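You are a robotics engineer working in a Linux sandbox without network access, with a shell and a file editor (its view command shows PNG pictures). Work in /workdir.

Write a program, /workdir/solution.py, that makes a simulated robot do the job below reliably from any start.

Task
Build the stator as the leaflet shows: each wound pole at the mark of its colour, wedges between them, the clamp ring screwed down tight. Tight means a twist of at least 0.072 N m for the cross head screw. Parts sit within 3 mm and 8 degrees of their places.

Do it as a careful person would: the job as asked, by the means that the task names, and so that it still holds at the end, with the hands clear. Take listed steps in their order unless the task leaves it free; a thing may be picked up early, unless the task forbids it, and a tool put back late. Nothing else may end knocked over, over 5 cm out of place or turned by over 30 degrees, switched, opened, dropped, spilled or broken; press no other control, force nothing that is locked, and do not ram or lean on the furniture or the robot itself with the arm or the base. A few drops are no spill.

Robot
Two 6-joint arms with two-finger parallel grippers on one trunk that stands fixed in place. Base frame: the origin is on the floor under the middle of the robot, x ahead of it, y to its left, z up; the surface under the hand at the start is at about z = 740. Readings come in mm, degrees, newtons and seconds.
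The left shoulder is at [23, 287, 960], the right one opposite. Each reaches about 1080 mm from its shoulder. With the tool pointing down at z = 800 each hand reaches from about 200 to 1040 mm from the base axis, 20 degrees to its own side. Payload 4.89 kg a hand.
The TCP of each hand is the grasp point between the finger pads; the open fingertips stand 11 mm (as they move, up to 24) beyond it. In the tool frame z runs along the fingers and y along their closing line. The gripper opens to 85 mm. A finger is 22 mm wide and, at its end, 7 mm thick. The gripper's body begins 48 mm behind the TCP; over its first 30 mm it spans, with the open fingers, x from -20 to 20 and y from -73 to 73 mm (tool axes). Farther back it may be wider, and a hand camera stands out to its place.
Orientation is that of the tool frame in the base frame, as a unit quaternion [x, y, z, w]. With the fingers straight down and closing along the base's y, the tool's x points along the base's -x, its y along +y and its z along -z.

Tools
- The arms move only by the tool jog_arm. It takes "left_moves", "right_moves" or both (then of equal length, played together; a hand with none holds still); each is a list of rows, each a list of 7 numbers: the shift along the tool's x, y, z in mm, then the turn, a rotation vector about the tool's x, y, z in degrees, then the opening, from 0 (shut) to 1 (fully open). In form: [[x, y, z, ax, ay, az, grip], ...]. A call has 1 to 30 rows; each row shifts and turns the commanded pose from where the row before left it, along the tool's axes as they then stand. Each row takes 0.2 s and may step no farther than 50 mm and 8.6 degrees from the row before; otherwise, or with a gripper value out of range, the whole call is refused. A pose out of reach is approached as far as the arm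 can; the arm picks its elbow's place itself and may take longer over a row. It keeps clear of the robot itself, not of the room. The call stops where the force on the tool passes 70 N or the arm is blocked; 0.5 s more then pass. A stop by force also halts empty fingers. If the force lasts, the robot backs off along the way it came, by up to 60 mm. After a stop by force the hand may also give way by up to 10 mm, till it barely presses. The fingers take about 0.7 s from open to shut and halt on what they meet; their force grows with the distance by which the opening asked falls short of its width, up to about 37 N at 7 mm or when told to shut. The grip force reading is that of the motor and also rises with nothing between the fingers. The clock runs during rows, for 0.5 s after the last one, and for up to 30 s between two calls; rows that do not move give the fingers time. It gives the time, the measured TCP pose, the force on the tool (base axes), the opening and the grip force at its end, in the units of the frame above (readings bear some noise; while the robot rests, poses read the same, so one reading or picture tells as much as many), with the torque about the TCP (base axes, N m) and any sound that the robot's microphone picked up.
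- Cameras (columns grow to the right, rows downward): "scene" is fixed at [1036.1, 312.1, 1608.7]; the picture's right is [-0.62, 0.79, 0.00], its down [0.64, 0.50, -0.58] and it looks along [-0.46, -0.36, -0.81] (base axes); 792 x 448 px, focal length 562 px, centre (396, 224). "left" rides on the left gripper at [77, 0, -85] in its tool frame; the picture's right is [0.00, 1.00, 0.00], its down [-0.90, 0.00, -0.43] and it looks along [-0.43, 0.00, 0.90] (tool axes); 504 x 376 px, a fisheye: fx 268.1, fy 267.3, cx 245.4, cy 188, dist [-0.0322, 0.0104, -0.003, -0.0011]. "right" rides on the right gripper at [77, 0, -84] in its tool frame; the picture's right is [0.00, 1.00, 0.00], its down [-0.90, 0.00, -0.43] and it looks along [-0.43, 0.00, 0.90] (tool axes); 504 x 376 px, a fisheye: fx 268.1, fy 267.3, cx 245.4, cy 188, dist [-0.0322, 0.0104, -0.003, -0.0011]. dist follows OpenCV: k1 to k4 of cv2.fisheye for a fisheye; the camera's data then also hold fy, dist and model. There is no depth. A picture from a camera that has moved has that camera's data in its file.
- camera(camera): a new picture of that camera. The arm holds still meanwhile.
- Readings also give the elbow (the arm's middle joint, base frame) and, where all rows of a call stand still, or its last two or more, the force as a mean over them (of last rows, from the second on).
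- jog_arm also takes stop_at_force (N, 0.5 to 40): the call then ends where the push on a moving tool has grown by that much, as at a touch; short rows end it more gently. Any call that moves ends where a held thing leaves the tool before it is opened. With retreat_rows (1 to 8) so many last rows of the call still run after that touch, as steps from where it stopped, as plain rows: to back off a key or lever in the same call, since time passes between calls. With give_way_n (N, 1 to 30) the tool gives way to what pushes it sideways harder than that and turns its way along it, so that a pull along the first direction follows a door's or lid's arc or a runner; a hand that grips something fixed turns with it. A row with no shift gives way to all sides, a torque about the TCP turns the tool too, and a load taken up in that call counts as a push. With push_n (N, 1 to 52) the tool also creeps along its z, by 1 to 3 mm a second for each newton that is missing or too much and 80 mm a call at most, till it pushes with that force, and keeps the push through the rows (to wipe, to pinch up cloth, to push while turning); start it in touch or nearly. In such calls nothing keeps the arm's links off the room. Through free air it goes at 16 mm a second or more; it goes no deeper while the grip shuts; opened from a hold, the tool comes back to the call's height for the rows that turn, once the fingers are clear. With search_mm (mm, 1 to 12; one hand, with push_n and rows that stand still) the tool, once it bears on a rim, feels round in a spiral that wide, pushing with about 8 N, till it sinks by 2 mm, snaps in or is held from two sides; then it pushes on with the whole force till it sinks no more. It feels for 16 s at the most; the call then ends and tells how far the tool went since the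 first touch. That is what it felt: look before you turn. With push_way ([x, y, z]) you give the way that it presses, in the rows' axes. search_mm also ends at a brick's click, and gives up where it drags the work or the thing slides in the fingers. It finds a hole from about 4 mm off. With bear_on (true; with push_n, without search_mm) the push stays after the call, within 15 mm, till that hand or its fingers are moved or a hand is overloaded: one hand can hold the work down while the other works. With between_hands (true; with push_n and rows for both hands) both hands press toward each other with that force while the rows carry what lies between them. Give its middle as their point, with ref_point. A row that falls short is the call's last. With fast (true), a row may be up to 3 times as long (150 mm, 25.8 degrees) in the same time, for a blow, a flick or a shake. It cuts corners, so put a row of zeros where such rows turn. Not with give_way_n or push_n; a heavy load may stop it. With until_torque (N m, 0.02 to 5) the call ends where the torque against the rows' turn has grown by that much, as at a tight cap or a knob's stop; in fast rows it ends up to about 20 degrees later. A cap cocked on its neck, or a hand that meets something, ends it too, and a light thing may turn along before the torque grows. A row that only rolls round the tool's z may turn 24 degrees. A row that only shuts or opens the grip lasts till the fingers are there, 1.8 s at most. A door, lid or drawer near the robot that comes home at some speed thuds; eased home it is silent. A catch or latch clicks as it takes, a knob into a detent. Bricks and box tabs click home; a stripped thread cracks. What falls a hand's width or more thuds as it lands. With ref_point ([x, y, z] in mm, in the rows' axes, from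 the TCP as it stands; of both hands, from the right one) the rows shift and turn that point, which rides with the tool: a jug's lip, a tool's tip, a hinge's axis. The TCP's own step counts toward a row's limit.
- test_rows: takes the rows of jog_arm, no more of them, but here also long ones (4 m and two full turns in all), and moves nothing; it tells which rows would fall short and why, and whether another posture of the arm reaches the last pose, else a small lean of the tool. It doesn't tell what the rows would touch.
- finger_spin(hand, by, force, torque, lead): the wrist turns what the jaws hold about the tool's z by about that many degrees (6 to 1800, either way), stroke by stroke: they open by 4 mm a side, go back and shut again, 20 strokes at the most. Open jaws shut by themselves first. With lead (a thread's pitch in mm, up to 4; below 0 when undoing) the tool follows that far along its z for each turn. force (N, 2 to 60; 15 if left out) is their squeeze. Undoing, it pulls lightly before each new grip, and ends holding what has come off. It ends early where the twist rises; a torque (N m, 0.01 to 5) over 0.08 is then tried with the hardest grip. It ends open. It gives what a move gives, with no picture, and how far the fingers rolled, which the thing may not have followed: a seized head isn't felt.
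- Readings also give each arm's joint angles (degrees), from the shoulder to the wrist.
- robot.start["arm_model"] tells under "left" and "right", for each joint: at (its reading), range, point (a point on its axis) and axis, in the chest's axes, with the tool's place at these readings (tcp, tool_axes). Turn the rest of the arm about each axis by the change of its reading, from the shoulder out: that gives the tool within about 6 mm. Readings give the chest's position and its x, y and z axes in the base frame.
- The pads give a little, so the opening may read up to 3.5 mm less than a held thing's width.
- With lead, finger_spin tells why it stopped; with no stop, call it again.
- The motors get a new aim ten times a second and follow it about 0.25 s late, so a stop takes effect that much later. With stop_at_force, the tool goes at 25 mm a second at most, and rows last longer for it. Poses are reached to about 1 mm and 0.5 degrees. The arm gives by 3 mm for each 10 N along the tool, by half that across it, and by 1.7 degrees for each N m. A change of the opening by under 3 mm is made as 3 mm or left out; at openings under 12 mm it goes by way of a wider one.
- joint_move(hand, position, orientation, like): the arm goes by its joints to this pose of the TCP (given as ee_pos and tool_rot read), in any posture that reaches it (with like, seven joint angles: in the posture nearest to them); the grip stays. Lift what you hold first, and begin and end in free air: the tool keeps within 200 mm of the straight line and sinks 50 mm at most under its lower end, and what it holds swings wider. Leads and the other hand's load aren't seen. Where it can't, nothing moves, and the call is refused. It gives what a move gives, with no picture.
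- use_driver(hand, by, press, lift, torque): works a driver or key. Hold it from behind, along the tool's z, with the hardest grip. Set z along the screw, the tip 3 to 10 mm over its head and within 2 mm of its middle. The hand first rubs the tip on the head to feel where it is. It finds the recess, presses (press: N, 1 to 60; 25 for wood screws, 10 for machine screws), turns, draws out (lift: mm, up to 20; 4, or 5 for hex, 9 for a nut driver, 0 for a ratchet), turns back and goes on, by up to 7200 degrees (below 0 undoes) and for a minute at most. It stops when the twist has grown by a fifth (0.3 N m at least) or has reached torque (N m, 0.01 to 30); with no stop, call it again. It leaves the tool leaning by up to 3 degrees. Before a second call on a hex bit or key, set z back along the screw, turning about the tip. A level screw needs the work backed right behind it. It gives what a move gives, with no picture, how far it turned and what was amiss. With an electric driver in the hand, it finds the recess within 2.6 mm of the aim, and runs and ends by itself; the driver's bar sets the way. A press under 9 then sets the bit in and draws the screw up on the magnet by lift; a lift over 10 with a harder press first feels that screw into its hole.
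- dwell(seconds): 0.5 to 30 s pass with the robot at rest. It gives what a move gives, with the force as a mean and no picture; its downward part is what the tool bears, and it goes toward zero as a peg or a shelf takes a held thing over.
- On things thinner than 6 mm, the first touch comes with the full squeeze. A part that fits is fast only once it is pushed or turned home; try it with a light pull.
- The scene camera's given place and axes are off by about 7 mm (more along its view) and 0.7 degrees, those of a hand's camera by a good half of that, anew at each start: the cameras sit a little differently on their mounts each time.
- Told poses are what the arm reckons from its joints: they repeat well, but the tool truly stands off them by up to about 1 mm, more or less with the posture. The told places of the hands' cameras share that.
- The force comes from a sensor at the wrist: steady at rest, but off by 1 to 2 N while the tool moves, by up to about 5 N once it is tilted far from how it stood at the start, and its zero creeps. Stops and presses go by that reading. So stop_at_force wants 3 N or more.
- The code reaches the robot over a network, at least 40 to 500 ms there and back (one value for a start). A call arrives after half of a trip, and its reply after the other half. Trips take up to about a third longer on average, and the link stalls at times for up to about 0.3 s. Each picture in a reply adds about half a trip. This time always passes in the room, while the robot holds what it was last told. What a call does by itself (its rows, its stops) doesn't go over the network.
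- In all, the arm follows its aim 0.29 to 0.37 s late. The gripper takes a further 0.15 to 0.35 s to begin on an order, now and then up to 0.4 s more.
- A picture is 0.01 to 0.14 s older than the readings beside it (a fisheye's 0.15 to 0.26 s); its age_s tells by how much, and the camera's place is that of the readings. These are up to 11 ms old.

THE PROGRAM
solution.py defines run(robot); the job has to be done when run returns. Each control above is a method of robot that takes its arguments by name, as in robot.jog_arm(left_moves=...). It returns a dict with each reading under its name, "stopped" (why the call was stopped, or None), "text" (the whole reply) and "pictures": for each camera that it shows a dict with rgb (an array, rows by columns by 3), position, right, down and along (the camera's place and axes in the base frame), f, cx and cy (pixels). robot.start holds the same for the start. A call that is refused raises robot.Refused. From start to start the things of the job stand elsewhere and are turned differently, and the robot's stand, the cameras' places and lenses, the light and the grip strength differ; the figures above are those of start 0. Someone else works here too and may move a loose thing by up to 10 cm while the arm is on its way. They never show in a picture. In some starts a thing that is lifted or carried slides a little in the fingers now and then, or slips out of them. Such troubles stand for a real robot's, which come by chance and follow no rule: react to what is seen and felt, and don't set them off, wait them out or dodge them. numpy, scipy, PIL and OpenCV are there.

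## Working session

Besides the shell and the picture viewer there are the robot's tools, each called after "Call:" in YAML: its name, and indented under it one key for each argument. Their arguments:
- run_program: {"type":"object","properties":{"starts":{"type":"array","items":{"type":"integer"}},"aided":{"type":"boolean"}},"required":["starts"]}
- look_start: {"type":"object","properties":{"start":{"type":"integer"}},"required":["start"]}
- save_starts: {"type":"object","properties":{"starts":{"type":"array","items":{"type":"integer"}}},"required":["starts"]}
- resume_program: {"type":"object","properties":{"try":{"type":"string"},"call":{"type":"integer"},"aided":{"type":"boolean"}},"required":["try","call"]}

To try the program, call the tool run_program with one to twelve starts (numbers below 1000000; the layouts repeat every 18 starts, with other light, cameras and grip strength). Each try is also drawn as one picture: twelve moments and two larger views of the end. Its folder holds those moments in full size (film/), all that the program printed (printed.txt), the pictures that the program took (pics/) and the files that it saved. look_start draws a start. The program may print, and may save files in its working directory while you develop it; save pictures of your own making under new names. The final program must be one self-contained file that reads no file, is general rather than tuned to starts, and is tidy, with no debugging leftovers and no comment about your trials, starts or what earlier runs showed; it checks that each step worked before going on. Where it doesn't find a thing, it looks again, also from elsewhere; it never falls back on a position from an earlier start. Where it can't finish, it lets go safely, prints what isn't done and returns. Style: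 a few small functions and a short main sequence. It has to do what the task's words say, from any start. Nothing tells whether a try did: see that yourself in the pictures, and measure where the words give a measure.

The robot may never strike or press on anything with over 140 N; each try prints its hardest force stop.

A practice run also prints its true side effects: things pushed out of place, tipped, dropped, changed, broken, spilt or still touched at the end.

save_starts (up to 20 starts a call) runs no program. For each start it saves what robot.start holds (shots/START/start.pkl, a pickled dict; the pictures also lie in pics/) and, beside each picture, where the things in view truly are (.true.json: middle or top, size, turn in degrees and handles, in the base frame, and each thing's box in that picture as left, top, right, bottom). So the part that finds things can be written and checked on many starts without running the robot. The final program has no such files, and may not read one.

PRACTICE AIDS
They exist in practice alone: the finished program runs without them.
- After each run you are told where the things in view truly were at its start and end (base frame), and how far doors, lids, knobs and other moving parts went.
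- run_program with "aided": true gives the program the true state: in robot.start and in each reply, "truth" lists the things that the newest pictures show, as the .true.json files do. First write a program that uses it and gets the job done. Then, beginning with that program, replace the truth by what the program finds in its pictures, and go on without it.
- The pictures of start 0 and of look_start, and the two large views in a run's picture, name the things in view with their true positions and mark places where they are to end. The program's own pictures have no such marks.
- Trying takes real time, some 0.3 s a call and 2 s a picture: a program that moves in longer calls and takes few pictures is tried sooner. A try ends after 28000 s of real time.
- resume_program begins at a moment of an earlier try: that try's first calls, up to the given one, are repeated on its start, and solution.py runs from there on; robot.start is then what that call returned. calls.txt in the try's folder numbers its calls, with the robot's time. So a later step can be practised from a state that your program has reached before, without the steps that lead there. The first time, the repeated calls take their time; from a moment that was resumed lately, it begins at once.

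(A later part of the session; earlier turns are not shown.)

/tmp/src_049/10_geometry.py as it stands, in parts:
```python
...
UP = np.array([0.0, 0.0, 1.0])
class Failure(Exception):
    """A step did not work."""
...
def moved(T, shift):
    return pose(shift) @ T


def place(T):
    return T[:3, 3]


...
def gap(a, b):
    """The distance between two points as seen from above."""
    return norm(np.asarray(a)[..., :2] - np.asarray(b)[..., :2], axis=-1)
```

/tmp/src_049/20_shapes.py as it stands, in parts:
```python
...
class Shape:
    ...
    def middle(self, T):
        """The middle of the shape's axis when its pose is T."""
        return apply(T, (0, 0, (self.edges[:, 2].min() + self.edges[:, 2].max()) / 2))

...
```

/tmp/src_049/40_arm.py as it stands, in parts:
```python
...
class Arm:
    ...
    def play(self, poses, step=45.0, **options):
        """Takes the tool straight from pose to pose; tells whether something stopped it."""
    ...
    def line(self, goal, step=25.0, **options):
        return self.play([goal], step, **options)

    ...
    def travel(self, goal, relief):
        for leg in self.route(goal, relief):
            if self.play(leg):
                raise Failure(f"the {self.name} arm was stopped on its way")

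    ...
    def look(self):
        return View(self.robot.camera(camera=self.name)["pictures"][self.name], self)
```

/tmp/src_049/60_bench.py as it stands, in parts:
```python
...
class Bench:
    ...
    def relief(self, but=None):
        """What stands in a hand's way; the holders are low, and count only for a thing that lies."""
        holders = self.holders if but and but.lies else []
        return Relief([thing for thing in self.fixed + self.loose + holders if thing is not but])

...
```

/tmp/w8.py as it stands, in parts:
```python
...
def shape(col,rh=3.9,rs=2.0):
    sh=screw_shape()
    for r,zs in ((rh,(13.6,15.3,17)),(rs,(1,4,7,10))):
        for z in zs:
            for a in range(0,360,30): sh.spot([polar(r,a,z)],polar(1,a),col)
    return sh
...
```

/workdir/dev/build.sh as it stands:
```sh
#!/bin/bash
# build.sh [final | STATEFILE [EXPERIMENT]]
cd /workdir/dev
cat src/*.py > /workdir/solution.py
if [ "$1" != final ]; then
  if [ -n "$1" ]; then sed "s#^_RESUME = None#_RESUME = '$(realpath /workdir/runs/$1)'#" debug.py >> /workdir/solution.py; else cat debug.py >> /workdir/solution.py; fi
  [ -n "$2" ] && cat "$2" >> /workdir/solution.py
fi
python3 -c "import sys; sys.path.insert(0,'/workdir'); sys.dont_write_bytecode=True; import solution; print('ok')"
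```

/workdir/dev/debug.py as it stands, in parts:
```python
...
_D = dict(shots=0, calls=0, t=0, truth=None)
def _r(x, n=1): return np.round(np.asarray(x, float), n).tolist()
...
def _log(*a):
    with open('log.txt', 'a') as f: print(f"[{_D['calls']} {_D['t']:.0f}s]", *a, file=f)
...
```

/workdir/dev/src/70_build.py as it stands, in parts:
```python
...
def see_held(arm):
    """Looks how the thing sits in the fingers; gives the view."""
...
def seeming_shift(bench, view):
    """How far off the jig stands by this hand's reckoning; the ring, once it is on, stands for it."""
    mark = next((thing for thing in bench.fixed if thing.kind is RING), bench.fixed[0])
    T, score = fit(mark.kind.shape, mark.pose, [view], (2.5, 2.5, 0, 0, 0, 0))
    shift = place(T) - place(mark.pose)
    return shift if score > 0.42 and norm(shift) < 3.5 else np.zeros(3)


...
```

```bash
cd /workdir; cat /tmp/w/mk4.sh; cat /tmp/w/exp4b.py; cat /tmp/w/stop.py; cat dev/src/30*
```

```text
#!/bin/bash
# mk4.sh SEED TODO POWER
sed "s/SEED/$1/; s/TODO/$2/; s/POWER/$3/" /tmp/w/exp4.py > /tmp/w/exp4b.py
# drops lifts on purpose, between the place of picking and the jig's edge
_rng = np.random.default_rng(int(abs(hash(2)) % 1000))
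_todo = dict({'wedge':3,'screw':2})
def _drop(bench, arm):
    thing = arm.thing; kind = thing.kind; here = place(thing.pose)
    way = unit((place(bench.jig) - here) * (1, 1, 0)); far = max(gap(here, place(bench.jig)) - (150 if kind in (RING, DRIVER) else 125 if kind is DISC else 100), 0)
    d = far * _rng.uniform(0, 1) ** 1; v = _rng.uniform(3, 20) if d > 10 else 1
    at = moved(arm.pose, way * max(d - 2.5 * v, 0) + _rng.uniform(15, 60) * UP + (45 * UP if kind is WEDGE else 0) * (d > 25))
    try: arm.travel(at, bench.relief(but=thing))
    except Failure as f:
        if arm.thing is None: raise
    arm.thing = None; arm.opening = arm.width + 20
    arm.line(moved(arm.pose, 3.9 * v * way), v)
    arm.play([arm.pose] * 5); arm.line(moved(arm.pose, 40 * UP)); arm.look()
    t = min([t for t in _D['truth'] if kind.name.split()[-1] in t['name'] and kind.name.split()[0] in t['name']], key=lambda t: gap(t['centre'], here + way * d), default=None)
    _log('EXP drop', kind.name, _r(here + way * d, 0), t and (t['centre'], t['yaw'], t['tilt']))
    raise Failure('dropped on purpose')
_take = take; _B = []
def take(thing, plan):
    fresh = not thing.lies and not _B[0].tries(thing) > 1 and not getattr(thing, 'been', 0); thing.been = 1
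    _take(thing, plan)
    if fresh and _todo.get(thing.kind.name, 0) and _D.get('since', 1):
        _todo[thing.kind.name] -= 1; _D['since'] = 0; _drop(_B[0], plan.arm)
_press2 = press_home
def press_home(arm, thing): _press2(arm, thing); _D['since'] = 1
_install2 = install
def install(bench, kind, seats):
    _B[:] = [bench]; _D['since'] = 1
    try: _install2(bench, kind, seats)
    except Failure as f: _log('EXP gave up', kind.name, f)
_persist = persist
def persist(bench, kind, step, done):
    n = [0, len(bench.fixed)]
    class Enough(Exception): pass
    def step2():
        n[:] = [n[0] + 1, n[1]] if n[1] == len(bench.fixed) else [0, len(bench.fixed)]
        if n[0] > 9: raise Enough()
        step()
    try: _persist(bench, kind, step2, done)
    except Enough: raise Failure('enough')
def tighten_screws(bench): pass
_install3 = install
def install(bench, kind, seats):
    n = len(bench.fixed); _install3(bench, kind, seats)
    if len(bench.fixed) > n: raise Failure('experiment over')

# ------------------------------------------------------------------ seeing

FULL = 255  # stands for 1 in the maps made from a picture


def finger_length(width):
    """How far the fingertips stand beyond the TCP at this opening."""
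    return np.sqrt(57.5 ** 2 - (37 - (85.4 - width) / 2) ** 2) - 33


def hand_boxes(width):
    """The fingers and the gripper's body as boxes in the tool frame."""
    end, half = finger_length(width), width / 2
    finger = [[(-11, half, end - 37), (11, half + 8, end)], [(-11, half, end - 37), (11, half + 13, end - 20)],
              [(-14, half, -36), (14, half + 22, -14)], [(-18, half, -50), (18, half + 38, -26)]]
    mirrored = [[(a[0], -b[1], a[2]), (b[0], -a[1], b[2])] for a, b in finger]
    return np.array(finger + mirrored + [[(-20, -73, -100), (20, 73, -44)]])


def hidden(points, eye, boxes):
    """Whether a box lies between each point and the eye."""
    ends = (boxes[:, :, None] - points) / (eye - points + 1e-9)
    enter, leave = ends.min(1).max(-1), ends.max(1).min(-1)
    return ((enter < leave) & (leave > 0) & (enter < 1)).any(0)


def edge_field(rgb):
    """Edge directions as doubled angles, their strength scaled by the contrast around."""
    image = cv2.resize(rgb, None, fx=2, fy=2, interpolation=cv2.INTER_CUBIC).astype(np.float32)
    image = cv2.GaussianBlur(image * (100 / np.median(image[:400])), (0, 0), 1.0)
    gx, gy = cv2.Sobel(image, -1, 1, 0), cv2.Sobel(image, -1, 0, 1)
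    xx, xy, yy = (gx * gx).sum(2), (gx * gy).sum(2), (gy * gy).sum(2)
    strength = np.sqrt(xx + yy) + 1e-3
    scale = strength * (1.5 * cv2.GaussianBlur(strength, (0, 0), 3) + 30)
    return np.round(np.dstack([(yy - xx) / scale, -2 * xy / scale]) * FULL).astype(np.int16)


def colour_maps(rgb):
    """How well each pixel suits each of the colours."""
    image = cv2.GaussianBlur(rgb.astype(np.float32), (0, 0), 0.6)
    hue, saturation, value = cv2.split(cv2.cvtColor(image + 1, cv2.COLOR_RGB2HSV))
    chroma, brown = saturation * value, (abs(hue - 25) < 12) & (saturation > 0.25) & (value > 20)
    table = (np.median(value[brown]), np.median(chroma[brown])) if brown.sum() > 500 else (80, 30)
    around = cv2.morphologyEx(chroma, cv2.MORPH_CLOSE, np.ones((21, 21)))
    traits = dict(hue=(hue + 60) % 360 - 60, saturation=saturation, brightness=value / table[0],
                  chroma=chroma / table[1], richness=chroma / (around + 1))
    margins = (np.min([np.minimum(traits[trait] - low, high - traits[trait]) / BLUR[trait]
                       for trait, (low, high) in bounds.items()], 0) for bounds in COLOURS.values())
    return [(np.clip(0.5 + margin, 0, 1) * FULL).astype(np.uint8) for margin in margins]


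def sample(image, pixels):
    return cv2.remap(image, pixels.astype(np.float32), None, cv2.INTER_LINEAR) / np.float32(FULL)


class View:
    """A picture from a hand's camera."""

    def __init__(self, picture, arm):
        self.arm, self.tool, self.boxes = arm, arm.pose, hand_boxes(arm.width)
        self.told = pose(picture["position"])
        axes = np.array([picture["right"], picture["down"], picture["along"]]).T
        self.told[:3, :3] = Rotation.from_matrix(axes).as_matrix()
        self.focal = np.array([picture["f"], picture["fy"]], np.float32)
        self.centre = np.array([picture["cx"], picture["cy"]], np.float32)
        self.bend = np.array([*picture["dist"][::-1], 1], np.float32)
        self.size = np.array(picture["rgb"].shape[1::-1])
        self.rgb, self.field = picture["rgb"], edge_field(picture["rgb"])

    @cached_property
    def colours(self):
        return colour_maps(self.rgb * self.arm.gains)

    @property
    def camera(self):
        return self.told @ self.arm.mount

    def pixels(self, points, T=np.eye(4)):
        q = apply(inv(self.camera) @ T, points).astype(np.float32 if T.ndim > 2 else float)
        off = np.hypot(q[..., 0], q[..., 1]) + 1e-6
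        angle = np.arctan2(off, q[..., 2])
        return q[..., :2] * (angle * np.polyval(self.bend, angle ** 2) / off)[..., None] * self.focal + self.centre

    def shows(self, points):
        """Whether the points lie in the picture and clear of the fingers."""
        pixels, to_tool = self.pixels(points), inv(self.tool)
        inside = ((pixels > 3) & (pixels < self.size - 4)).all(-1) & (norm(pixels - self.centre, axis=-1) < 255)
        return inside & ~hidden(apply(to_tool, points), apply(to_tool, place(self.camera)), self.boxes)

    def scorer(self, shape, T):
        """A function that rates poses near T by the edges and the colours that show here."""
        eye, edges, spots = apply(inv(T), place(self.camera)), shape.edges, shape.spots
        front = [((eye - edges[:, :3]) * edges[:, k:k + 3]).sum(1) > 0 for k in (6, 9)]
        edges = edges[np.where(edges[:, 12], front[0] ^ front[1], front[0] | front[1])]
        spots = spots[(unit(eye - spots[:, :3]) * spots[:, 3:6]).sum(1) > 0.2]
        edges, spots = (rows[~hidden(rows[:, :3], eye, shape.boxes) & self.shows(apply(T, rows[:, :3]))]
                        for rows in (edges, spots))
        run = (self.pixels(edges[:, :3] + edges[:, 3:6], T) - self.pixels(edges[:, :3], T)) @ [1, 1j]
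        weight = run ** 2 / (abs(run) + 1e-6)

        def rate(poses):
            sums = np.zeros((len(poses), 4)) + [0, abs(run).sum(), 0, len(spots)]
            if len(edges):
                field = sample(self.field, 2 * self.pixels(edges[:, :3], poses) + 0.5)
                sums[:, 0] = field[..., 0] @ weight.real + field[..., 1] @ weight.imag
            for colour in set(spots[:, 6]):
                pixels = self.pixels(spots[spots[:, 6] == colour, :3], poses)
                sums[:, 2] += sample(self.colours[int(colour)], pixels).sum(1)
            return sums
        return rate


def white_balance(views):
    """Gains that give the table's top, which fills most of the ground before the robot, its own colour."""
    points = np.array(list(product(range(650, 950, 10), range(-250, 250, 10), [TABLE])))
    colours = []
    for view in views:
        columns, rows = view.pixels(points[view.shows(points)]).astype(int).T
        colours.append(view.rgb[rows, columns])
    gains = WALNUT / np.median(np.vstack(colours), 0)
    return gains / gains.mean()


def rating(scorers, poses):
    edge, length, colour, count = sum(rate(poses) for rate in scorers).T
    return 0.7 * edge / (length + 20) + 0.3 * colour / (count + 1)


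def best_of(results):
    """Of pairs of something and its rating, the best."""
    return max(results, key=lambda result: result[1], default=(None, 0))


def nudged(T, steps, pivot=None):
    """T shifted along and turned about a pivot's axes; by default the base's axes at T's place."""
    pivot = pose(place(T)) if pivot is None else pivot
    return pivot @ nudges(steps) @ inv(pivot) @ T


def fit(shape, T, views, spans, pivot=None, grain=1.0):
    """The pose within spans (shifts and turns) of T that suits the views best, and its rating.

    What shows is judged anew only in a search of wide turns, so that no pose gains by leaving the picture.
    """
    def scorers_at(step):
        return narrow or [view.scorer(shape, nudged(T, step, pivot)) for view in views]

    narrow = [view.scorer(shape, T) for view in views if max(spans[3:]) <= 10]
    pivot = pose(shape.middle(T)) if pivot is None else pivot
    points = apply(inv(pivot) @ T, shape.edges[:, :3])
    pixel = grain * min(norm(place(view.camera) - apply(pivot, points.mean(0))) / view.focal[0] for view in views)
    levers = np.radians([np.percentile(norm(np.delete(points, k, 1), axis=1), 80) for k in range(3)])
    step = np.r_[[2 * pixel] * 3, np.minimum(3 * pixel / levers, 15)] * (np.array(spans) > 0)
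    grids = [np.arange(-(span // size), span // size + 1) * size if span else [0] for span, size in zip(spans, step)]
    shifts = np.array(list(product(*grids[:3], [0], [0], [0])))
    starts = []
    for turn in product([0], [0], [0], *grids[3:]):
        scores = rating(scorers_at(turn), nudged(T, shifts + turn, pivot))
        starts.append((scores.max(), shifts[scores.argmax()] + turn))
    around = np.array(list(product(*[(0, -size, size) if size else [0] for size in step])))
    results = []
    for _, best in sorted(starts, key=lambda start: -start[0])[:4]:
        scorers = scorers_at(best)
        for scale in (0.5, 0.5, 0.25, 0.25, 0.12, 0.12, 0.06):
            scores = rating(scorers, nudged(T, best + around * scale, pivot))
            best = best + around[scores.argmax()] * scale
        results.append((nudged(T, best, pivot), scores.max()))
    return best_of(results)


class Chart:
    """The colours that views show over the table, layer by layer, as seen from above."""
    CELL = 4.0

    def __init__(self, views):
        self.views, self.layers = views, {}
        self.grid = np.dstack(np.meshgrid(np.arange(250, 1150, self.CELL), np.arange(-600, 600, self.CELL)))

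    def layer(self, height):
        if height not in self.layers:
            points = np.dstack([self.grid, np.full(self.grid.shape[:2], TABLE + height)])
            total, weights = 0, 1e-3
            for view in self.views:
                weight = view.shows(points.reshape(-1, 3)).reshape(points.shape[:2])
                weight = weight * (400 / norm(points - place(view.camera), axis=-1)) ** 2
                pixels = view.pixels(points)
                total += np.array([sample(colour, pixels) for colour in view.colours]) * weight
                weights += weight
            self.layers[height] = dict(zip(COLOURS, np.float32(total / weights)))
        return self.layers[height]

    def share(self, colour, height, inner, outer):
        """The share of a colour in a ring round each cell; after "no" or "all", how well that word holds."""
        span = np.arange(-(outer // self.CELL), outer // self.CELL + 1) * self.CELL
        radius = np.hypot(*np.meshgrid(span, span))
        ring = ((radius >= inner) & (radius <= outer)).astype(float)
        share = cv2.filter2D(self.layer(height)[colour.split()[-1]], -1, ring / ring.sum())
        return np.clip({"no": 1 - 3 * share, "all": 3 * share - 1.35}.get(colour.split()[0], share), 0, 1)

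    def bareness(self, room):
        """A function that tells the least share of bare table within some room round any of its points."""
        share = self.share("wood", 0, 0, room) * FULL
        return lambda points: sample(share, (np.atleast_2d(points)[None, :, :2] - self.grid[0, 0]) / self.CELL).min()

    def peaks(self, signs, count, apart, within=True):
        """The places where all the signs of a thing come together best, and how well."""
        votes, found = np.prod([self.share(*sign) for sign in signs], 0) * within, []
        votes /= votes.max() + 1e-9
        while len(found) < count and votes.max() > 0.08:
            point = np.r_[self.grid.reshape(-1, 2)[votes.argmax()], TABLE]
            found.append((point, votes.max()))
            votes[gap(self.grid, point) < apart] = 0
        return found
```

```bash
cd /workdir; cat > /tmp/w/exp6.py <<'E'
# drops parts on purpose over their seats
import glob as _glob
_n = int(_os.getcwd().split('start')[-1]) if 'start' in _os.getcwd() else 0
_rng = np.random.default_rng(_n)
_log('EXP', _os.getcwd())
_set_in = set_in
def set_in(bench, arm, goal, descent):
    kind = arm.thing.kind
    names = [('wedge', 'screw'), ('pole',), ('disc', 'ring', 'screw')][_n % 3]
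    if descent is not kind.descent or kind.name.split()[-1] not in names or _D.get('dropped'): _D['dropped'] = 0; return _set_in(bench, arm, goal, descent)
    arm.travel(moved(goal, descent.entry * UP) @ inv(arm.held), bench.relief(but=arm.thing))
    h = _rng.uniform(descent.bite + 4, descent.entry + 10)
    if h < descent.entry:
        view = see_held(arm); arm.line(moved(goal, seeming_shift(bench, view) + h * UP) @ inv(arm.held))
    arm.thing = None; arm.opening = arm.width + 8; arm.play([arm.pose] * 6); arm.opening = 0; arm.play([arm.pose] * 6); arm.look()
    t = min([t for t in _D['truth'] if kind.name.split()[-1] in t['name']], key=lambda t: gap(t['centre'], place(goal)), default=None)
    _log('EXP drop', kind.name, 'from', round(h), t and (_r(t['centre'] - kind.shape.middle(goal)), t['tilt']))
    raise Failure('dropped on purpose')
_persist = persist
def persist(bench, kind, step, done):
    n = [0, len(bench.fixed)]
    class Enough(Exception): pass
    def step2():
        n[:] = [n[0] + 1, n[1]] if n[1] == len(bench.fixed) else [0, len(bench.fixed)]
        if n[0] > 2: raise Enough()
        _D['dropped'] = n[0]
        step()
    try: _persist(bench, kind, step2, done)
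    except Enough: raise Failure('enough')
def tighten_screws(bench): pass
E
dev/build.sh "" /tmp/w/exp6.py; head -3 runs/050_start6008/log.txt
```

```text
ok
[445 0s] STATE driver
[446 708s]   mv fingers/jog r 1  [776.4, -127.2, 856.9] F [0.4, -0.6, -0.1] Mz -0.05 w 59.9  
[447 709s]   mv travel/jog r 2  [776.4, -127.2, 930.7] F [-0.1, -0.6, -0.7] Mz -0.04 w 59.9  
```

Call:
run_program:
  starts: [7200,7201,7202]
  aided: true

```text
start 7200: the program ran to its end; ended at 851 s after 380 calls; force stops 0; side effects: none; picture: runs/051_start7200/film.png
truly, at the start (base frame, mm): insulating disc middle [830.0, -200.0, 749.0], turned -5.0 degrees; red wound pole middle [822.0, -54.0, 768.0], turned -7.0 degrees; yellow wound pole middle [873.0, -108.0, 768.0], turned -88.0 degrees; blue wound pole middle [929.0, -60.0, 768.0], turned -112.0 degrees; red wound pole middle [718.0, 76.0, 768.0], turned -68.0 degrees; yellow wound pole middle [823.0, 29.0, 768.0], turned -100.0 degrees; blue wound pole middle [889.0, 43.0, 768.0], turned -84.0 degrees; slot wedge middle [500.0, 5.0, 771.0], turned -90.0 degrees; slot wedge middle [450.0, 5.0, 771.0], turned -90.0 degrees; slot wedge middle [400.0, 5.0, 771.0], turned -90.0 degrees; slot wedge middle [500.0, -45.0, 771.0], turned -90.0 degrees; slot wedge middle [450.0, -45.0, 771.0], turned -90.0 degrees; slot wedge middle [400.0, -45.0, 771.0], turned -90.0 degrees; clamp ring middle [405.0, -217.0, 745.0], turned 96.0 degrees; cross head screw middle [506.0, 75.0, 753.0], turned 180.0 degrees; cross head screw middle [470.0, 75.0, 753.0], turned 180.0 degrees
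truly, at the end (base frame, mm): insulating disc middle [660.0, -115.0, 757.0], turned -6.0 degrees; red wound pole middle [703.0, -115.0, 778.0], turned 0.0 degrees; yellow wound pole middle [681.0, -78.0, 778.0], turned 60.0 degrees; blue wound pole middle [681.0, -151.0, 778.0], turned -60.0 degrees; red wound pole middle [618.0, -115.0, 778.0], turned -179.0 degrees; yellow wound pole middle [639.0, -151.0, 778.0], turned -120.0 degrees; blue wound pole middle [639.0, -78.0, 778.0], turned 120.0 degrees; slot wedge middle [660.0, -159.0, 777.0], turned -90.0 degrees; slot wedge middle [622.0, -137.0, 777.0], turned -149.0 degrees; slot wedge middle [698.0, -93.0, 777.0], turned 30.0 degrees; slot wedge middle [699.0, -136.0, 777.0], turned -31.0 degrees; slot wedge middle [622.0, -93.0, 777.0], turned 150.0 degrees; slot wedge middle [370.0, -117.0, 745.0], turned 90.0 degrees; clamp ring middle [405.0, -217.0, 745.0], turned 96.0 degrees; cross head screw middle [434.0, 75.0, 753.0], turned 180.0 degrees
Looking again: the wedge slipped out of the fingers.
Stopped, as enough. Not done: wedge (1 to put in), clamp ring (1 to put in), screw (3 to put in), screw (3 to tighten).

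start 7201: the program ran to its end; ended at 1130 s after 377 calls; force stops 0; side effects: none; picture: runs/051_start7201/film.png
truly, at the start (base frame, mm): insulating disc middle [818.0, -200.0, 749.0], turned 121.0 degrees; red wound pole middle [754.0, 17.0, 768.0], turned -112.0 degrees; yellow wound pole middle [802.0, -80.0, 768.0], turned -70.0 degrees; blue wound pole middle [950.0, -95.0, 768.0], turned -57.0 degrees; red wound pole middle [862.0, -67.0, 768.0], turned -67.0 degrees; yellow wound pole middle [743.0, 95.0, 768.0], turned -119.0 degrees; blue wound pole middle [920.0, 66.0, 768.0], turned -103.0 degrees; slot wedge middle [500.0, 6.0, 771.0], turned -90.0 degrees; slot wedge middle [450.0, 6.0, 771.0], turned -90.0 degrees; slot wedge middle [400.0, 6.0, 771.0], turned -90.0 degrees; slot wedge middle [500.0, -44.0, 771.0], turned -90.0 degrees; slot wedge middle [450.0, -44.0, 771.0], turned -90.0 degrees; slot wedge middle [400.0, -44.0, 771.0], turned -90.0 degrees; clamp ring middle [453.0, -192.0, 745.0], turned -114.0 degrees; cross head screw middle [506.0, 75.0, 753.0], turned -180.0 degrees; cross head screw middle [470.0, 75.0, 753.0], turned -180.0 degrees
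truly, at the end (base frame, mm): insulating disc middle [660.0, -115.0, 757.0], turned 121.0 degrees; red wound pole middle [618.0, -115.0, 778.0], turned 178.0 degrees; yellow wound pole middle [639.0, -152.0, 778.0], turned -121.0 degrees; blue wound pole middle [703.0, -115.0, 778.0], turned 0.0 degrees; red wound pole middle [649.0, -84.0, 774.0], turned 105.0 degrees; yellow wound pole middle [669.0, -125.0, 784.0], turned -95.0 degrees; blue wound pole middle [920.0, 66.0, 768.0], turned -103.0 degrees; slot wedge middle [500.0, 6.0, 771.0], turned -90.0 degrees; slot wedge middle [450.0, 6.0, 771.0], turned -90.0 degrees; slot wedge middle [400.0, 6.0, 771.0], turned -90.0 degrees; slot wedge middle [500.0, -44.0, 771.0], turned -90.0 degrees; slot wedge middle [450.0, -44.0, 771.0], turned -90.0 degrees; slot wedge middle [400.0, -44.0, 771.0], turned -90.0 degrees; clamp ring middle [453.0, -192.0, 745.0], turned -114.0 degrees; cross head screw middle [506.0, 75.0, 753.0], turned -180.0 degrees; cross head screw middle [470.0, 75.0, 753.0], turned -180.0 degrees
Looking again: the red pole does not sit in its place.
Looking again: the yellow pole does not sit in its place.
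Looking again: a yellow pole was not found.
Looking again: the yellow pole is not where it was.
Stopped, as enough. Not done: yellow pole (1 to put in), blue pole (2 to put in), wedge (6 to put in), clamp ring (1 to put in), screw (3 to put in), screw (3 to tighten).

start 7202: the program ran to its end; ended at 810 s after 418 calls; force stops 0; side effects: none; picture: runs/051_start7202/film.png
truly, at the start (base frame, mm): insulating disc middle [995.0, 73.0, 749.0], turned -117.0 degrees; red wound pole middle [735.0, -21.0, 768.0], turned -5.0 degrees; yellow wound pole middle [680.0, 73.0, 768.0], turned -144.0 degrees; blue wound pole middle [816.0, 243.0, 768.0], turned 13.0 degrees; red wound pole middle [838.0, 116.0, 768.0], turned -21.0 degrees; yellow wound pole middle [783.0, 95.0, 768.0], turned 3.0 degrees; blue wound pole middle [706.0, 145.0, 768.0], turned -1.0 degrees; slot wedge middle [744.0, -250.0, 771.0], turned 0.0 degrees; slot wedge middle [744.0, -300.0, 771.0], turned 0.0 degrees; slot wedge middle [744.0, -350.0, 771.0], turned 0.0 degrees; slot wedge middle [794.0, -250.0, 771.0], turned 0.0 degrees; slot wedge middle [794.0, -300.0, 771.0], turned 0.0 degrees; slot wedge middle [794.0, -350.0, 771.0], turned 0.0 degrees; clamp ring middle [950.0, -318.0, 745.0], turned -39.0 degrees; cross head screw middle [675.0, -244.0, 753.0], turned -90.0 degrees; cross head screw middle [675.0, -280.0, 753.0], turned -90.0 degrees
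truly, at the end (base frame, mm): insulating disc middle [865.0, -91.0, 757.0], turned -118.0 degrees; red wound pole middle [865.0, -133.0, 778.0], turned -90.0 degrees; yellow wound pole middle [901.0, -112.0, 778.0], turned -30.0 degrees; blue wound pole middle [828.0, -112.0, 778.0], turned -150.0 degrees; red wound pole middle [865.0, -48.0, 778.0], turned 90.0 degrees; yellow wound pole middle [829.0, -70.0, 778.0], turned 150.0 degrees; blue wound pole middle [901.0, -69.0, 778.0], turned 29.0 degrees; slot wedge middle [843.0, -129.0, 777.0], turned -119.0 degrees; slot wedge middle [820.0, -90.0, 777.0], turned 180.0 degrees; slot wedge middle [887.0, -52.0, 777.0], turned 60.0 degrees; slot wedge middle [887.0, -129.0, 777.0], turned -62.0 degrees; slot wedge middle [843.0, -52.0, 777.0], turned 119.0 degrees; slot wedge middle [909.0, -91.0, 777.0], turned 2.0 degrees; clamp ring middle [874.0, -90.0, 793.0], turned -90.0 degrees; cross head screw middle [827.0, -156.0, 794.0], turned -91.0 degrees; cross head screw middle [941.0, -90.0, 794.0], turned -91.0 degrees
The stator is built and its screws are tight.
```

```bash
cd /workdir; for d in runs/051*; do echo == $d; grep -E 'EXP|FAIL|NOTE|SLID|FALLEN' $d/log.txt | cut -c1-220; done; grep -E 'PLAN|approach|EXP|FAIL|sightings' runs/051_start7201/log.txt | cut -c1-200 | sed -n 1,60p
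```

```text
== runs/051_start7200
[0 0s] EXP /workdir/runs/051_start7200
[218 433s] EXP drop wedge from 75 ([0.3, 2.0, -0.5], 0)
[218 433s] FAILURE dropped on purpose
[219 434s] NOTE feeling for a slipped wedge
[238 476s] EXP drop wedge from 76 ([-0.5, 1.0, -0.5], 0)
[238 476s] FAILURE dropped on purpose
[239 478s] NOTE feeling for a slipped wedge
[256 513s] EXP drop wedge from 79 ([-0.5, 1.0, -0.5], 0)
[256 513s] FAILURE dropped on purpose
[257 515s] NOTE feeling for a slipped wedge
[279 558s] EXP drop wedge from 61 ([-0.7, 1.0, -0.5], 0)
[279 558s] FAILURE dropped on purpose
[280 559s] NOTE feeling for a slipped wedge
[294 590s] SLID wedge travel/jog tool [9.2, -35.3, 69.4] base [12.3, -34.5, -69.3] tilt 0 -> 0 at [622.0, -93.0, 777.0] w 0.0
[294 590s] FAILURE the wedge slipped out of the fingers
[319 642s] FALLEN wedge pics [45, 46, 47] guess [547.0, -28.0, 747.0] 0.78 [545.9, -27.6, 747.0] head 107.0 tilt 90.0 | true slot wedg d[0.1, 0.6, 0.1] yaw 39.0 tilt 90 z [740.0, 754.0] 24s
[350 741s] FALLEN wedge pics [50, 51, 52] guess [546.0, -315.0, 747.0] 0.77 [544.9, -314.9, 747.0] head -180.0 tilt 90.0 | true slot wedg d[0.1, 0.9, 0.1] yaw -180.0 tilt 90 z [740.0, 754.0] 27s
[378 824s] FALLEN wedge pics [55, 56, 57] guess [371.0, -116.0, 750.0] 0.73 [370.5, -117.6, 745.3] head -180.0 tilt 90.0 | true slot wedg d[-0.5, 0.5, -0.4] yaw 90.0 tilt 90 z [733.0, 758.0] 21s
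[378 824s] FAILURE enough
== runs/051_start7201
[0 0s] EXP /workdir/runs/051_start7201
[93 181s] EXP drop red pole from 65 ([-51.8, 30.0, -5.5], 100)
[93 181s] FAILURE dropped on purpose
[94 182s] NOTE feeling for a slipped red pole
[98 194s] FAILURE the red pole does not sit in its place
[123 247s] FALLEN red pole pics [25, 26, 27] guess [574.0, -128.0, 770.0] 0.29 [581.7, -134.5, 757.2] head 96.0 tilt 90.0  44s
[210 425s] EXP drop yellow pole from 57 ([-31.1, -5.4, -5.5], 96)
[210 425s] FAILURE dropped on purpose
[211 426s] NOTE feeling for a slipped yellow pole
[215 437s] FAILURE the yellow pole does not sit in its place
[240 498s] FALLEN yellow pole pics [45, 46, 47] guess [674.0, -43.0, 757.0] 0.26 [677.8, -47.8, 757.2] head -2.0 tilt 90.0  56s
[249 545s] FALLEN yellow pole pics [48, 49, 50] guess [618.0, -177.0, 770.0] 0.27 [599.0, -191.1, 757.2] head 1.0 tilt 90.0  46s
[258 591s] FALLEN yellow pole pics [51, 52, 53] guess [634.0, -183.0, 757.0] 0.30 [642.9, -191.5, 757.2] head -180.0 tilt 90.0  57s
[258 591s] FAILURE a yellow pole was not found
[283 681s] FALLEN yellow pole pics [60, 61, 62] guess [703.0, -51.0, 770.0] 0.26 [683.9, -39.2, 755.6] head -8.0 tilt 90.0  45s
[292 728s] FALLEN yellow pole pics [63, 64, 65] guess [674.0, -41.0, 757.0] 0.27 [677.2, -48.1, 757.2] head -1.0 tilt 90.0  60s
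[301 774s] FALLEN yellow pole pics [66, 67, 68] guess [619.0, -182.0, 770.0] 0.27 [640.0, -187.6, 757.2] head 169.0 tilt 90.0  47s
[305 809s] FAILURE the yellow pole is not where it was
[330 863s] FALLEN yellow pole pics [76, 77, 78] guess [594.0, -191.0, 757.0] 0.30 [596.1, -190.7, 757.2] head 1.0 tilt 90.0  56s
[339 909s] FALLEN yellow pole pics [79, 80, 81] guess [392.0, -12.0, 770.0] 0.19 [393.0, 0.7, 754.5] head -89.0 tilt 90.0 | true slot wedg d[7.0, 5.3, 15.1] yaw -90.0 tilt 0 z [744.0, 799.0] 47s
[348 955s] FALLEN yellow pole pics [82, 83, 84] guess [515.0, -17.0, 769.0] 0.22 [505.6, -38.3, 760.9] head 90.0 tilt 96.0 | true slot wedg d[-5.4, -5.8, 8.8] yaw -90.0 tilt 0 z [744.0, 799.0] 45s
[357 1002s] FALLEN yellow pole pics [85, 86, 87] guess [705.0, -55.0, 770.0] 0.26 [720.3, -53.7, 757.2] head 157.0 tilt 90.0  44s
[366 1048s] FALLEN yellow pole pics [88, 89, 90] guess [505.0, -6.0, 754.0] 0.23 [494.0, 11.0, 756.9] head 179.0 tilt 100.0 | true slot wedg d[6.2, -4.6, 12.8] yaw -90.0 tilt 0 z [744.0, 799.0] 65s
[375 1095s] FALLEN yellow pole pics [91, 92, 93] guess [685.0, -37.0, 757.0] 0.26 [678.9, -39.7, 755.6] head -9.0 tilt 90.0  60s
[375 1095s] FAILURE enough
== runs/051_start7202
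[0 0s] EXP /workdir/runs/051_start7202
[275 564s] SLID wedge set_in/jog tool [0.2, -0.0, 2.6] base [-0.0, 0.2, -2.6] tilt 1 -> 0 at [822.0, -92.0, 831.0] w 14.0
[392 760s] EXP drop screw from 33 ([-0.8, -131.9, 0.0], 0)
[392 760s] FAILURE dropped on purpose
[393 762s] NOTE feeling for a slipped screw
[412 794s] EXP drop screw from 32 ([-0.8, -0.1, 0.0], 0)
[412 794s] FAILURE dropped on purpose
[413 796s] NOTE feeling for a slipped screw
[0 0s] EXP /workdir/runs/051_start7201
[16 22s] FIT sightings/locate driver pic [3, 0] 0.39->0.41 d [0.5, -1.0, 0.0, 0.0, 0.0, 0.0] at [946.5, -177.0, 746.0] 0 
[36 62s] FIT sightings/locate disc pic [6, 8] 0.66->0.87 d [0.3, 1.8, 0.0, 0.0, 0.0, 0.0] at [818.3, -198.2, 740.0] 0 
[36 62s] FIT sightings/locate disc pic [3, 4] 0.31->0.35 d [3.8, -3.1, 0.0, 0.0, 0.0, 0.0] at [897.8, -403.1, 740.0] 0 
[36 62s] FIT sightings/locate disc pic [7, 4] 0.33->0.37 d [5.2, -5.7, 0.0, 0.0, 0.0, 0.0] at [543.2, -373.7, 740.0] 0 
[36 62s] FIT sightings/locate disc pic [10, 2] 0.30->0.35 d [1.8, 6.4, 0.0, 0.0, 0.0, 0.0] at [515.8, 194.4, 740.0] 0 
[36 62s] FIT sightings/locate red pole pic [7, 11] 0.20->0.56 d [-0.9, 0.0, 0.0, -0.0, -0.0, -112.4] at [753.1, 20.0, 740.0] -112 
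[36 62s] FIT sightings/locate red pole pic [9, 8] 0.21->0.48 d [-4.2, -0.3, 0.0, 0.0, 0.0, -66.1] at [861.8, -64.3, 740.0] -66 
[36 62s] FIT sightings/locate red pole pic [11, 9] 0.07->0.32 d [12.4, 8.7, 0.0, 0.0, 0.0, -66.6] at [854.4, -67.3, 740.0] -67 
[36 62s] FIT sightings/locate yellow pole pic [7, 11] 0.20->0.59 d [0.3, 2.6, 0.0, -0.0, -0.0, -118.8] at [742.3, 98.6, 740.0] -119 
[36 62s] FIT sightings/locate yellow pole pic [11, 9] 0.16->0.57 d [-4.7, -1.0, 0.0, 0.0, 0.0, -69.6] at [801.3, -77.0, 740.0] -70 
[36 62s] FIT sightings/locate blue pole pic [7, 0] 0.14->0.36 d [-3.8, 1.2, 0.0, -0.0, -0.0, -103.9] at [918.2, 69.2, 740.0] -104 
[36 62s] FIT sightings/locate blue pole pic [9, 8] 0.17->0.46 d [-4.4, 0.7, 0.0, 0.0, 0.0, -55.5] at [949.6, -91.3, 740.0] -56 
[36 62s] FIT sightings/locate wedge pic [8, 6] 0.19->0.62 d [-1.9, 1.7, 0.0, 0.0, 0.0, -88.2] at [396.1, 5.7, 744.0] -88 
[36 62s] FIT sightings/locate wedge pic [10, 8] 0.19->0.64 d [-0.4, 2.4, 0.0, 0.0, 0.0, -87.1] at [497.6, 6.4, 744.0] -87 
[36 62s] FIT sightings/locate wedge pic [9, 8] 0.22->0.62 d [-3.5, 3.9, 0.0, 0.0, 0.0, -88.1] at [446.5, -44.1, 744.0] -88 
[36 62s] FIT sightings/locate wedge pic [6, 5] 0.19->0.54 d [-3.4, 2.9, 0.0, 0.0, 0.0, -87.2] at [398.6, -45.1, 744.0] -87 
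[36 62s] FIT sightings/locate wedge pic [8, 6] 0.27->0.63 d [0.8, 1.9, 0.0, 0.0, 0.0, -88.2] at [446.8, 5.9, 744.0] -88 
[36 62s] FIT sightings/locate wedge pic [10, 9] 0.20->0.67 d [-2.8, 3.9, 0.0, 0.0, 0.0, -88.1] at [499.2, -44.1, 744.0] -88 
[36 62s] FIT sightings/locate wedge pic [8, 6] 0.12->0.34 d [-13.6, 0.0, 0.0, -0.0, -0.0, -125.7] at [456.4, -8.0, 744.0] -126 
[36 62s] FIT sightings/locate wedge pic [8, 6] 0.13->0.33 d [-12.2, 4.1, 0.0, 0.0, 0.0, 47.9] at [409.8, -3.9, 744.0] 48 
[36 62s] FIT sightings/locate clamp ring pic [9, 11] 0.39->0.75 d [2.7, 2.4, 0.0, 0.0, 0.0, -53.4] at [444.7, -189.6, 740.0] -53 
[36 62s] FIT sightings/locate screw pic [10, 6] 0.05->0.32 d [2.4, -2.7, 0.0, 0.0, 0.0, 0.0] at [504.4, 77.3, 744.0] 0 
[36 62s] FIT sightings/locate driver pic [3, 0] 0.34->0.43 d [-3.7, -0.6, 0.0, 0.0, 0.0, 0.0] at [950.3, -176.6, 746.0] 0 
[36 62s] PLAN disc [818.0, -198.0, 740.0] ('right', 0.0, [660.0, -114.0, 748.0], [7.0, 679.0, 768.0, 0.0, 0.0, 123.0])
[36 62s] PLAN disc [818.0, -198.0, 740.0] ('right', 0.0, [660.0, -114.0, 748.0], [7.0, 679.0, 768.0, 0.0, 0.0, 123.0])
[40 98s] FIT bring/approach disc pic [12] 0.72->0.76 d [-0.3, -0.7, 0.0, 0.0, 0.0, 0.0] at [818.0, -198.9, 740.0] 0 | true insulatin d[-0.0, -1.1, 0.0] yaw 121.0 tilt 0 z [740.0, 758.0]
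[40 98s] PLAN disc [818.0, -199.0, 740.0] ('right', 0.0, [660.0, -114.0, 748.0], [7.0, 678.0, 768.0, 0.0, 0.0, 123.0])
[56 125s] PLAN red pole [753.0, 20.0, 740.0] ('right', 0, [619.0, -115.0, 750.0], [23.0, 710.0, 810.0, 0.0, 0.0, 135.0])
[56 125s] PLAN red pole [753.0, 20.0, 740.0] ('right', 0, [619.0, -115.0, 750.0], [23.0, 710.0, 810.0, 0.0, 0.0, 135.0])
[60 129s] FIT bring/approach red pole pic [14] 0.34->0.55 d [1.4, 1.0, 0.0, 0.0, 0.0, 0.9] at [754.5, 21.0, 740.0] -111 | true red wound d[0.0, -2.7, -1.5] yaw -112.0 tilt 0 z [740.0, 797.0]
[60 129s] PLAN red pole [754.0, 21.0, 740.0] ('right', 0, [619.0, -115.0, 750.0], [23.0, 712.0, 810.0, 0.0, 0.0, 135.0])
[78 160s] PLAN red pole [862.0, -64.0, 740.0] ('right', 0, [701.0, -114.0, 750.0], [15.0, 767.0, 810.0, -0.0, 0.0, 9.0])
[78 160s] PLAN red pole [862.0, -64.0, 740.0] ('right', 0, [701.0, -114.0, 750.0], [15.0, 767.0, 810.0, -0.0, 0.0, 9.0])
[82 165s] FIT bring/approach red pole pic [16] 0.49->0.61 d [0.2, -1.3, 0.0, 0.0, 0.0, -1.3] at [861.9, -65.6, 740.0] -67 | true red wound d[-0.5, -0.2, -1.5] yaw -67.0 tilt 0 z [740.0, 797.0]
[82 165s] PLAN red pole [862.0, -66.0, 740.0] ('right', 0, [701.0, -114.0, 750.0], [15.0, 767.0, 810.0, -0.0, 0.0, 8.0])
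[93 181s] EXP drop red pole from 65 ([-51.8, 30.0, -5.5], 100)
[93 181s] FAILURE dropped on purpose
[98 194s] FAILURE the red pole does not sit in its place
[123 247s] FIT sightings/locate yellow pole pic [19, 20] 0.09->0.34 d [3.8, 2.6, 0.0, -0.0, -0.0, -117.7] at [745.8, 94.6, 740.0] -118 
[123 247s] FIT sightings/locate yellow pole pic [22, 23] 0.23->0.41 d [-1.6, -1.0, 0.0, 0.0, 0.0, -70.0] at [800.4, -77.0, 740.0] -70 
[123 247s] FIT sightings/locate blue pole pic [19, 22] 0.19->0.32 d [-2.4, 0.9, 0.0, -0.0, -0.0, -104.1] at [919.6, 68.9, 740.0] -104 
[123 247s] FIT sightings/locate blue pole pic [22, 19] 0.14->0.37 d [-3.6, 4.7, 0.0, 0.0, 0.0, -55.4] at [950.4, -91.3, 740.0] -55 
[123 247s] FIT sightings/locate wedge pic [21, 24] 0.34->0.49 d [0.9, -0.4, 0.0, -0.0, -0.0, -90.9] at [398.9, 7.6, 744.0] -91 
[123 247s] FIT sightings/locate wedge pic [24, 21] 0.35->0.48 d [1.5, 4.3, 0.0, -0.0, -0.0, -92.8] at [399.5, -43.7, 744.0] -93 
[123 247s] FIT sightings/locate wedge pic [21, 24] 0.41->0.49 d [3.0, 3.5, 0.0, -0.0, -0.0, -90.9] at [449.0, 7.5, 744.0] -91 
[123 247s] FIT sightings/locate wedge pic [20, 23] 0.26->0.45 d [-1.3, 1.9, 0.0, 0.0, 0.0, -85.2] at [496.7, 5.9, 744.0] -85 
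[123 247s] FIT sightings/locate wedge pic [23, 24] 0.25->0.48 d [-1.7, 4.6, 0.0, -0.0, -0.0, -90.9] at [496.3, -43.4, 744.0] -91 
[123 247s] FIT sightings/locate wedge pic [24, 23] 0.15->0.46 d [-3.2, 2.5, 0.0, 0.0, 0.0, -88.1] at [446.8, -45.5, 744.0] -88 
[123 247s] FIT sightings/locate clamp ring pic [24, 21] 0.51->0.76 d [-2.0, -0.8, 0.0, 0.0, 0.0, -53.5] at [444.0, -188.8, 740.0] -54 
[123 247s] FIT sightings/locate screw pic [20, 21] 0.28->0.36 d [1.7, 0.0, 0.0, 0.0, 0.0, 0.0] at [503.7, 76.0, 744.0] 0 
[123 247s] FIT sightings/locate screw pic [20, 21] 0.24->0.37 d [2.9, -0.6, 0.0, 0.0, 0.0, 0.0] at [468.9, 75.4, 744.0] 0 
[123 247s] FIT sightings/locate screw pic [21, 24] 0.24->0.30 d [1.2, 1.7, 0.0, 0.0, 0.0, 0.0] at [431.2, 77.7, 744.0] 0 
[123 247s] FIT sightings/locate driver pic [22, 19] 0.36->0.45 d [-3.8, 0.4, 0.0, 0.0, 0.0, 0.0] at [950.2, -175.6, 746.0] 0 
[123 247s] PLAN red pole [951.0, -91.0, 740.0] ('right', 125, [456.0, -321.0, 740.0], [14.0, 674.0, 809.0, -55.0, -5.0, -3.0])
[123 247s] PLAN red pole [951.0, -91.0, 740.0] ('right', 125, [456.0, -321.0, 740.0], [14.0, 674.0, 809.0, -55.0, -5.0, -3.0])
[127 284s] FIT bring/approach red pole pic [28] 0.29->0.41 d [-2.1, -1.8, 0.0, 0.0, 0.0, -3.6] at [949.0, -92.7, 740.0] -56 | true blue woun d[0.3, -1.2, -1.5] yaw -57.0 tilt 0 z [740.0, 797.0]
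[127 284s] PLAN red pole [949.0, -93.0, 740.0] ('left', 165, [456.0, -321.0, 740.0], [-29.0, 783.0, 809.0, -50.0, 26.0, -160.0])
[133 298s] FIT bring/approach red pole pic [29] 0.24->0.40 d [-2.6, -0.6, 0.0, 0.0, 0.0, -0.4] at [946.4, -93.2, 740.0] -56 | true blue woun d[2.9, -0.7, -1.5] yaw -57.0 tilt 0 z [740.0, 797.0]
[133 298s] PLAN red pole [946.0, -93.0, 740.0] ('right', 115, [456.0, -321.0, 740.0], [14.0, 688.0, 811.0, -45.0, -8.0, -8.0])
```

```bash
cd /workdir; awk -F'[[ ]' '$2>=280' runs/051_start7200/log.txt | grep -E 'PLAN|approach|EXP|FAIL|FALLEN|NOTE|SLID|see_held' | cut -c1-220; awk -F'[[ ]' '$2>=283 && $2<=295' runs/051_start7200/log.txt | grep mv | cut -c1-200
```

```text
[280 559s] NOTE feeling for a slipped wedge
[284 571s] PLAN wedge [393.0, -45.0, 744.0] ('right', 0.0, [661.0, -72.0, 750.0], [33.0, 383.0, 811.0, 0.0, 0.0, 145.0])
[284 571s] PLAN wedge [393.0, -45.0, 744.0] ('right', 0.0, [661.0, -72.0, 750.0], [33.0, 383.0, 811.0, 0.0, 0.0, 145.0])
[288 576s] FIT bring/approach wedge pic [38] 0.35->0.64 d [7.9, 0.3, 0.0, -0.0, -0.0, -179.3] at [400.6, -45.1, 744.0] -91 | true slot wedg d[-0.6, 0.2, -0.5] yaw -90.0 tilt 0 z [744.0, 799.0]
[288 576s] PLAN wedge [401.0, -45.0, 744.0] ('right', 0.0, [661.0, -72.0, 750.0], [32.0, 389.0, 811.0, 0.0, 0.0, 146.0])
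[294 590s] SLID wedge travel/jog tool [9.2, -35.3, 69.4] base [12.3, -34.5, -69.3] tilt 0 -> 0 at [622.0, -93.0, 777.0] w 0.0
[294 590s] FAILURE the wedge slipped out of the fingers
[319 642s] FALLEN wedge pics [45, 46, 47] guess [547.0, -28.0, 747.0] 0.78 [545.9, -27.6, 747.0] head 107.0 tilt 90.0 | true slot wedg d[0.1, 0.6, 0.1] yaw 39.0 tilt 90 z [740.0, 754.0] 24s
[319 642s] PLAN wedge [554.0, -54.0, 747.0] ('left', 125, [573.0, -315.0, 747.0], [-27.0, 584.0, 771.0, 11.0, -10.0, -137.0])
[319 642s] PLAN wedge [554.0, -54.0, 747.0] ('left', 125, [573.0, -315.0, 747.0], [-27.0, 584.0, 771.0, 11.0, -10.0, -137.0])
[325 687s] FIT bring/approach wedge pic [48] 0.68->0.80 d [0.7, 0.3, 0.0, -0.0, -0.0, -0.0] at [554.4, -53.6, 747.0] 107 | true slot wedg d[-0.6, 0.2, 0.1] yaw 39.0 tilt 90 z [740.0, 754.0]
[325 687s] PLAN wedge [554.0, -54.0, 747.0] ('left', 125, [573.0, -315.0, 747.0], [-27.0, 584.0, 771.0, 11.0, -10.0, -137.0])
[334 709s] FIT see_held/see_held wedge pic [49] 0.40->0.73 d [1.9, 0.9, 0.0, -0.0, -0.0, 0.0] at [574.6, -316.7, 777.5] -134 | true slot wedg d[-1.1, 0.7, -0.5] yaw -61.0 tilt 90 z [770.0, 785.0]
[334 709s] FIT see_held/see_held wedge pic [49] 0.42->0.76 d [-0.0, 0.0, 1.6, -0.0, -0.3, 0.0] at [574.6, -314.9, 779.1] -107 | true slot wedg d[-1.1, -1.2, -2.1] yaw -61.0 tilt 90 z [770.0, 785.0]
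[334 709s] FIT see_held/see_held wedge pic [49] 0.42->0.76 d [1.2, 0.0, 0.5, -0.0, 0.9, 0.0] at [574.6, -315.9, 778.1] 100 | true slot wedg d[-1.1, -0.2, -1.1] yaw -61.0 tilt 90 z [770.0, 785.0]
[350 741s] FALLEN wedge pics [50, 51, 52] guess [546.0, -315.0, 747.0] 0.77 [544.9, -314.9, 747.0] head -180.0 tilt 90.0 | true slot wedg d[0.1, 0.9, 0.1] yaw -180.0 tilt 90 z [740.0, 754.0] 27s
[350 741s] PLAN wedge [572.0, -315.0, 747.0] ('right', 155, [398.0, -116.0, 750.0], [17.0, 452.0, 762.0, 16.0, -43.0, 67.0])
[350 741s] PLAN wedge [572.0, -315.0, 747.0] ('right', 155, [398.0, -116.0, 750.0], [17.0, 452.0, 762.0, 16.0, -43.0, 67.0])
[354 777s] FIT bring/approach wedge pic [53] 0.65->0.67 d [0.3, 0.3, 0.0, -0.0, -0.0, 0.0] at [572.7, -314.5, 747.0] -180 | true slot wedg d[-0.2, 0.7, 0.1] yaw -180.0 tilt 90 z [740.0, 754.0]
[354 777s] PLAN wedge [573.0, -315.0, 747.0] ('right', 155, [398.0, -116.0, 750.0], [17.0, 453.0, 762.0, 16.0, -43.0, 67.0])
[362 794s] FIT see_held/see_held wedge pic [54] 0.68->0.69 d [-0.4, 0.4, -0.0, -0.0, 0.0, 0.0] at [397.6, -117.1, 779.1] 90 | true slot wedg d[-0.1, 0.1, 0.9] yaw 90.0 tilt 90 z [769.0, 790.0]
[362 794s] FIT see_held/see_held wedge pic [54] 0.68->0.69 d [0.0, 0.0, -0.1, -0.0, -1.1, -0.0] at [397.6, -116.6, 779.1] 90 | true slot wedg d[-0.1, -0.4, 0.9] yaw 90.0 tilt 90 z [769.0, 790.0]
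[362 794s] FIT see_held/see_held wedge pic [54] 0.68->0.70 d [-0.4, 0.0, 0.0, -0.0, -1.1, -0.0] at [397.6, -117.0, 779.2] 90 | true slot wedg d[-0.1, 0.0, 0.8] yaw 90.0 tilt 90 z [769.0, 790.0]
[378 824s] FALLEN wedge pics [55, 56, 57] guess [371.0, -116.0, 750.0] 0.73 [370.5, -117.6, 745.3] head -180.0 tilt 90.0 | true slot wedg d[-0.5, 0.5, -0.4] yaw 90.0 tilt 90 z [733.0, 758.0] 21s
[378 824s] FAILURE enough
[283 570s]   mv lower/jog r 8 {'stop_at_force': 4} [701.1, -92.5, 829.1] F [0.7, -0.3, 1.5] Mz -0.01 w 0.0 stopped in row 8 (right hand): the force on the tool changed by as much as was asked; the com
[284 571s]   mv press_home/jog r 2  [700.4, -93.5, 859.1] F [0.5, -0.3, -0.3] Mz -0.02 w 0.0  
[285 572s]   mv fingers/jog r 1  [700.5, -93.5, 859.1] F [0.4, -0.3, -0.3] Mz -0.02 w 25.9  
[286 574s]   mv travel/jog r 1  [700.7, -93.5, 861.6] F [0.5, -0.2, -0.2] Mz -0.02 w 25.9  
[287 576s]   mv travel/jog r 8  [392.0, -45.7, 861.2] F [1.0, 0.0, -0.1] Mz 0.0 w 25.9  
[289 578s]   mv take/jog r 2  [400.7, -45.0, 836.8] F [0.6, 0.1, 0.4] Mz 0.01 w 25.9  
[290 581s]   mv take/jog r 9 {'stop_at_force': 5} [400.6, -45.0, 811.5] F [0.3, -0.5, 0.6] Mz 0.03 w 25.9  
[291 582s]   mv fingers/jog r 1  [400.6, -45.0, 811.5] F [0.2, -0.3, 0.3] Mz 0.03 w 13.9  
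[292 584s]   mv take/jog r 3  [400.2, -45.3, 836.2] F [0.5, 0.1, -0.4] Mz -0.01 w 13.9  
[293 585s]   mv travel/jog r 2  [400.4, -45.1, 887.5] F [0.7, 0.0, -0.3] Mz 0.01 w 13.9  
[294 590s]   mv travel/jog r 23  [609.4, -58.2, 886.5] F [0.0, 0.0, -0.1] Mz -0.01 w 0.0 stopped in row 19 (right hand): the held thing left the tool; the commanded pose is now the measured one 
[295 591s]   mv travel/jog r 2  [609.3, -58.3, 930.0] F [0.6, -0.2, -0.7] Mz 0.0 w 0.0  
```

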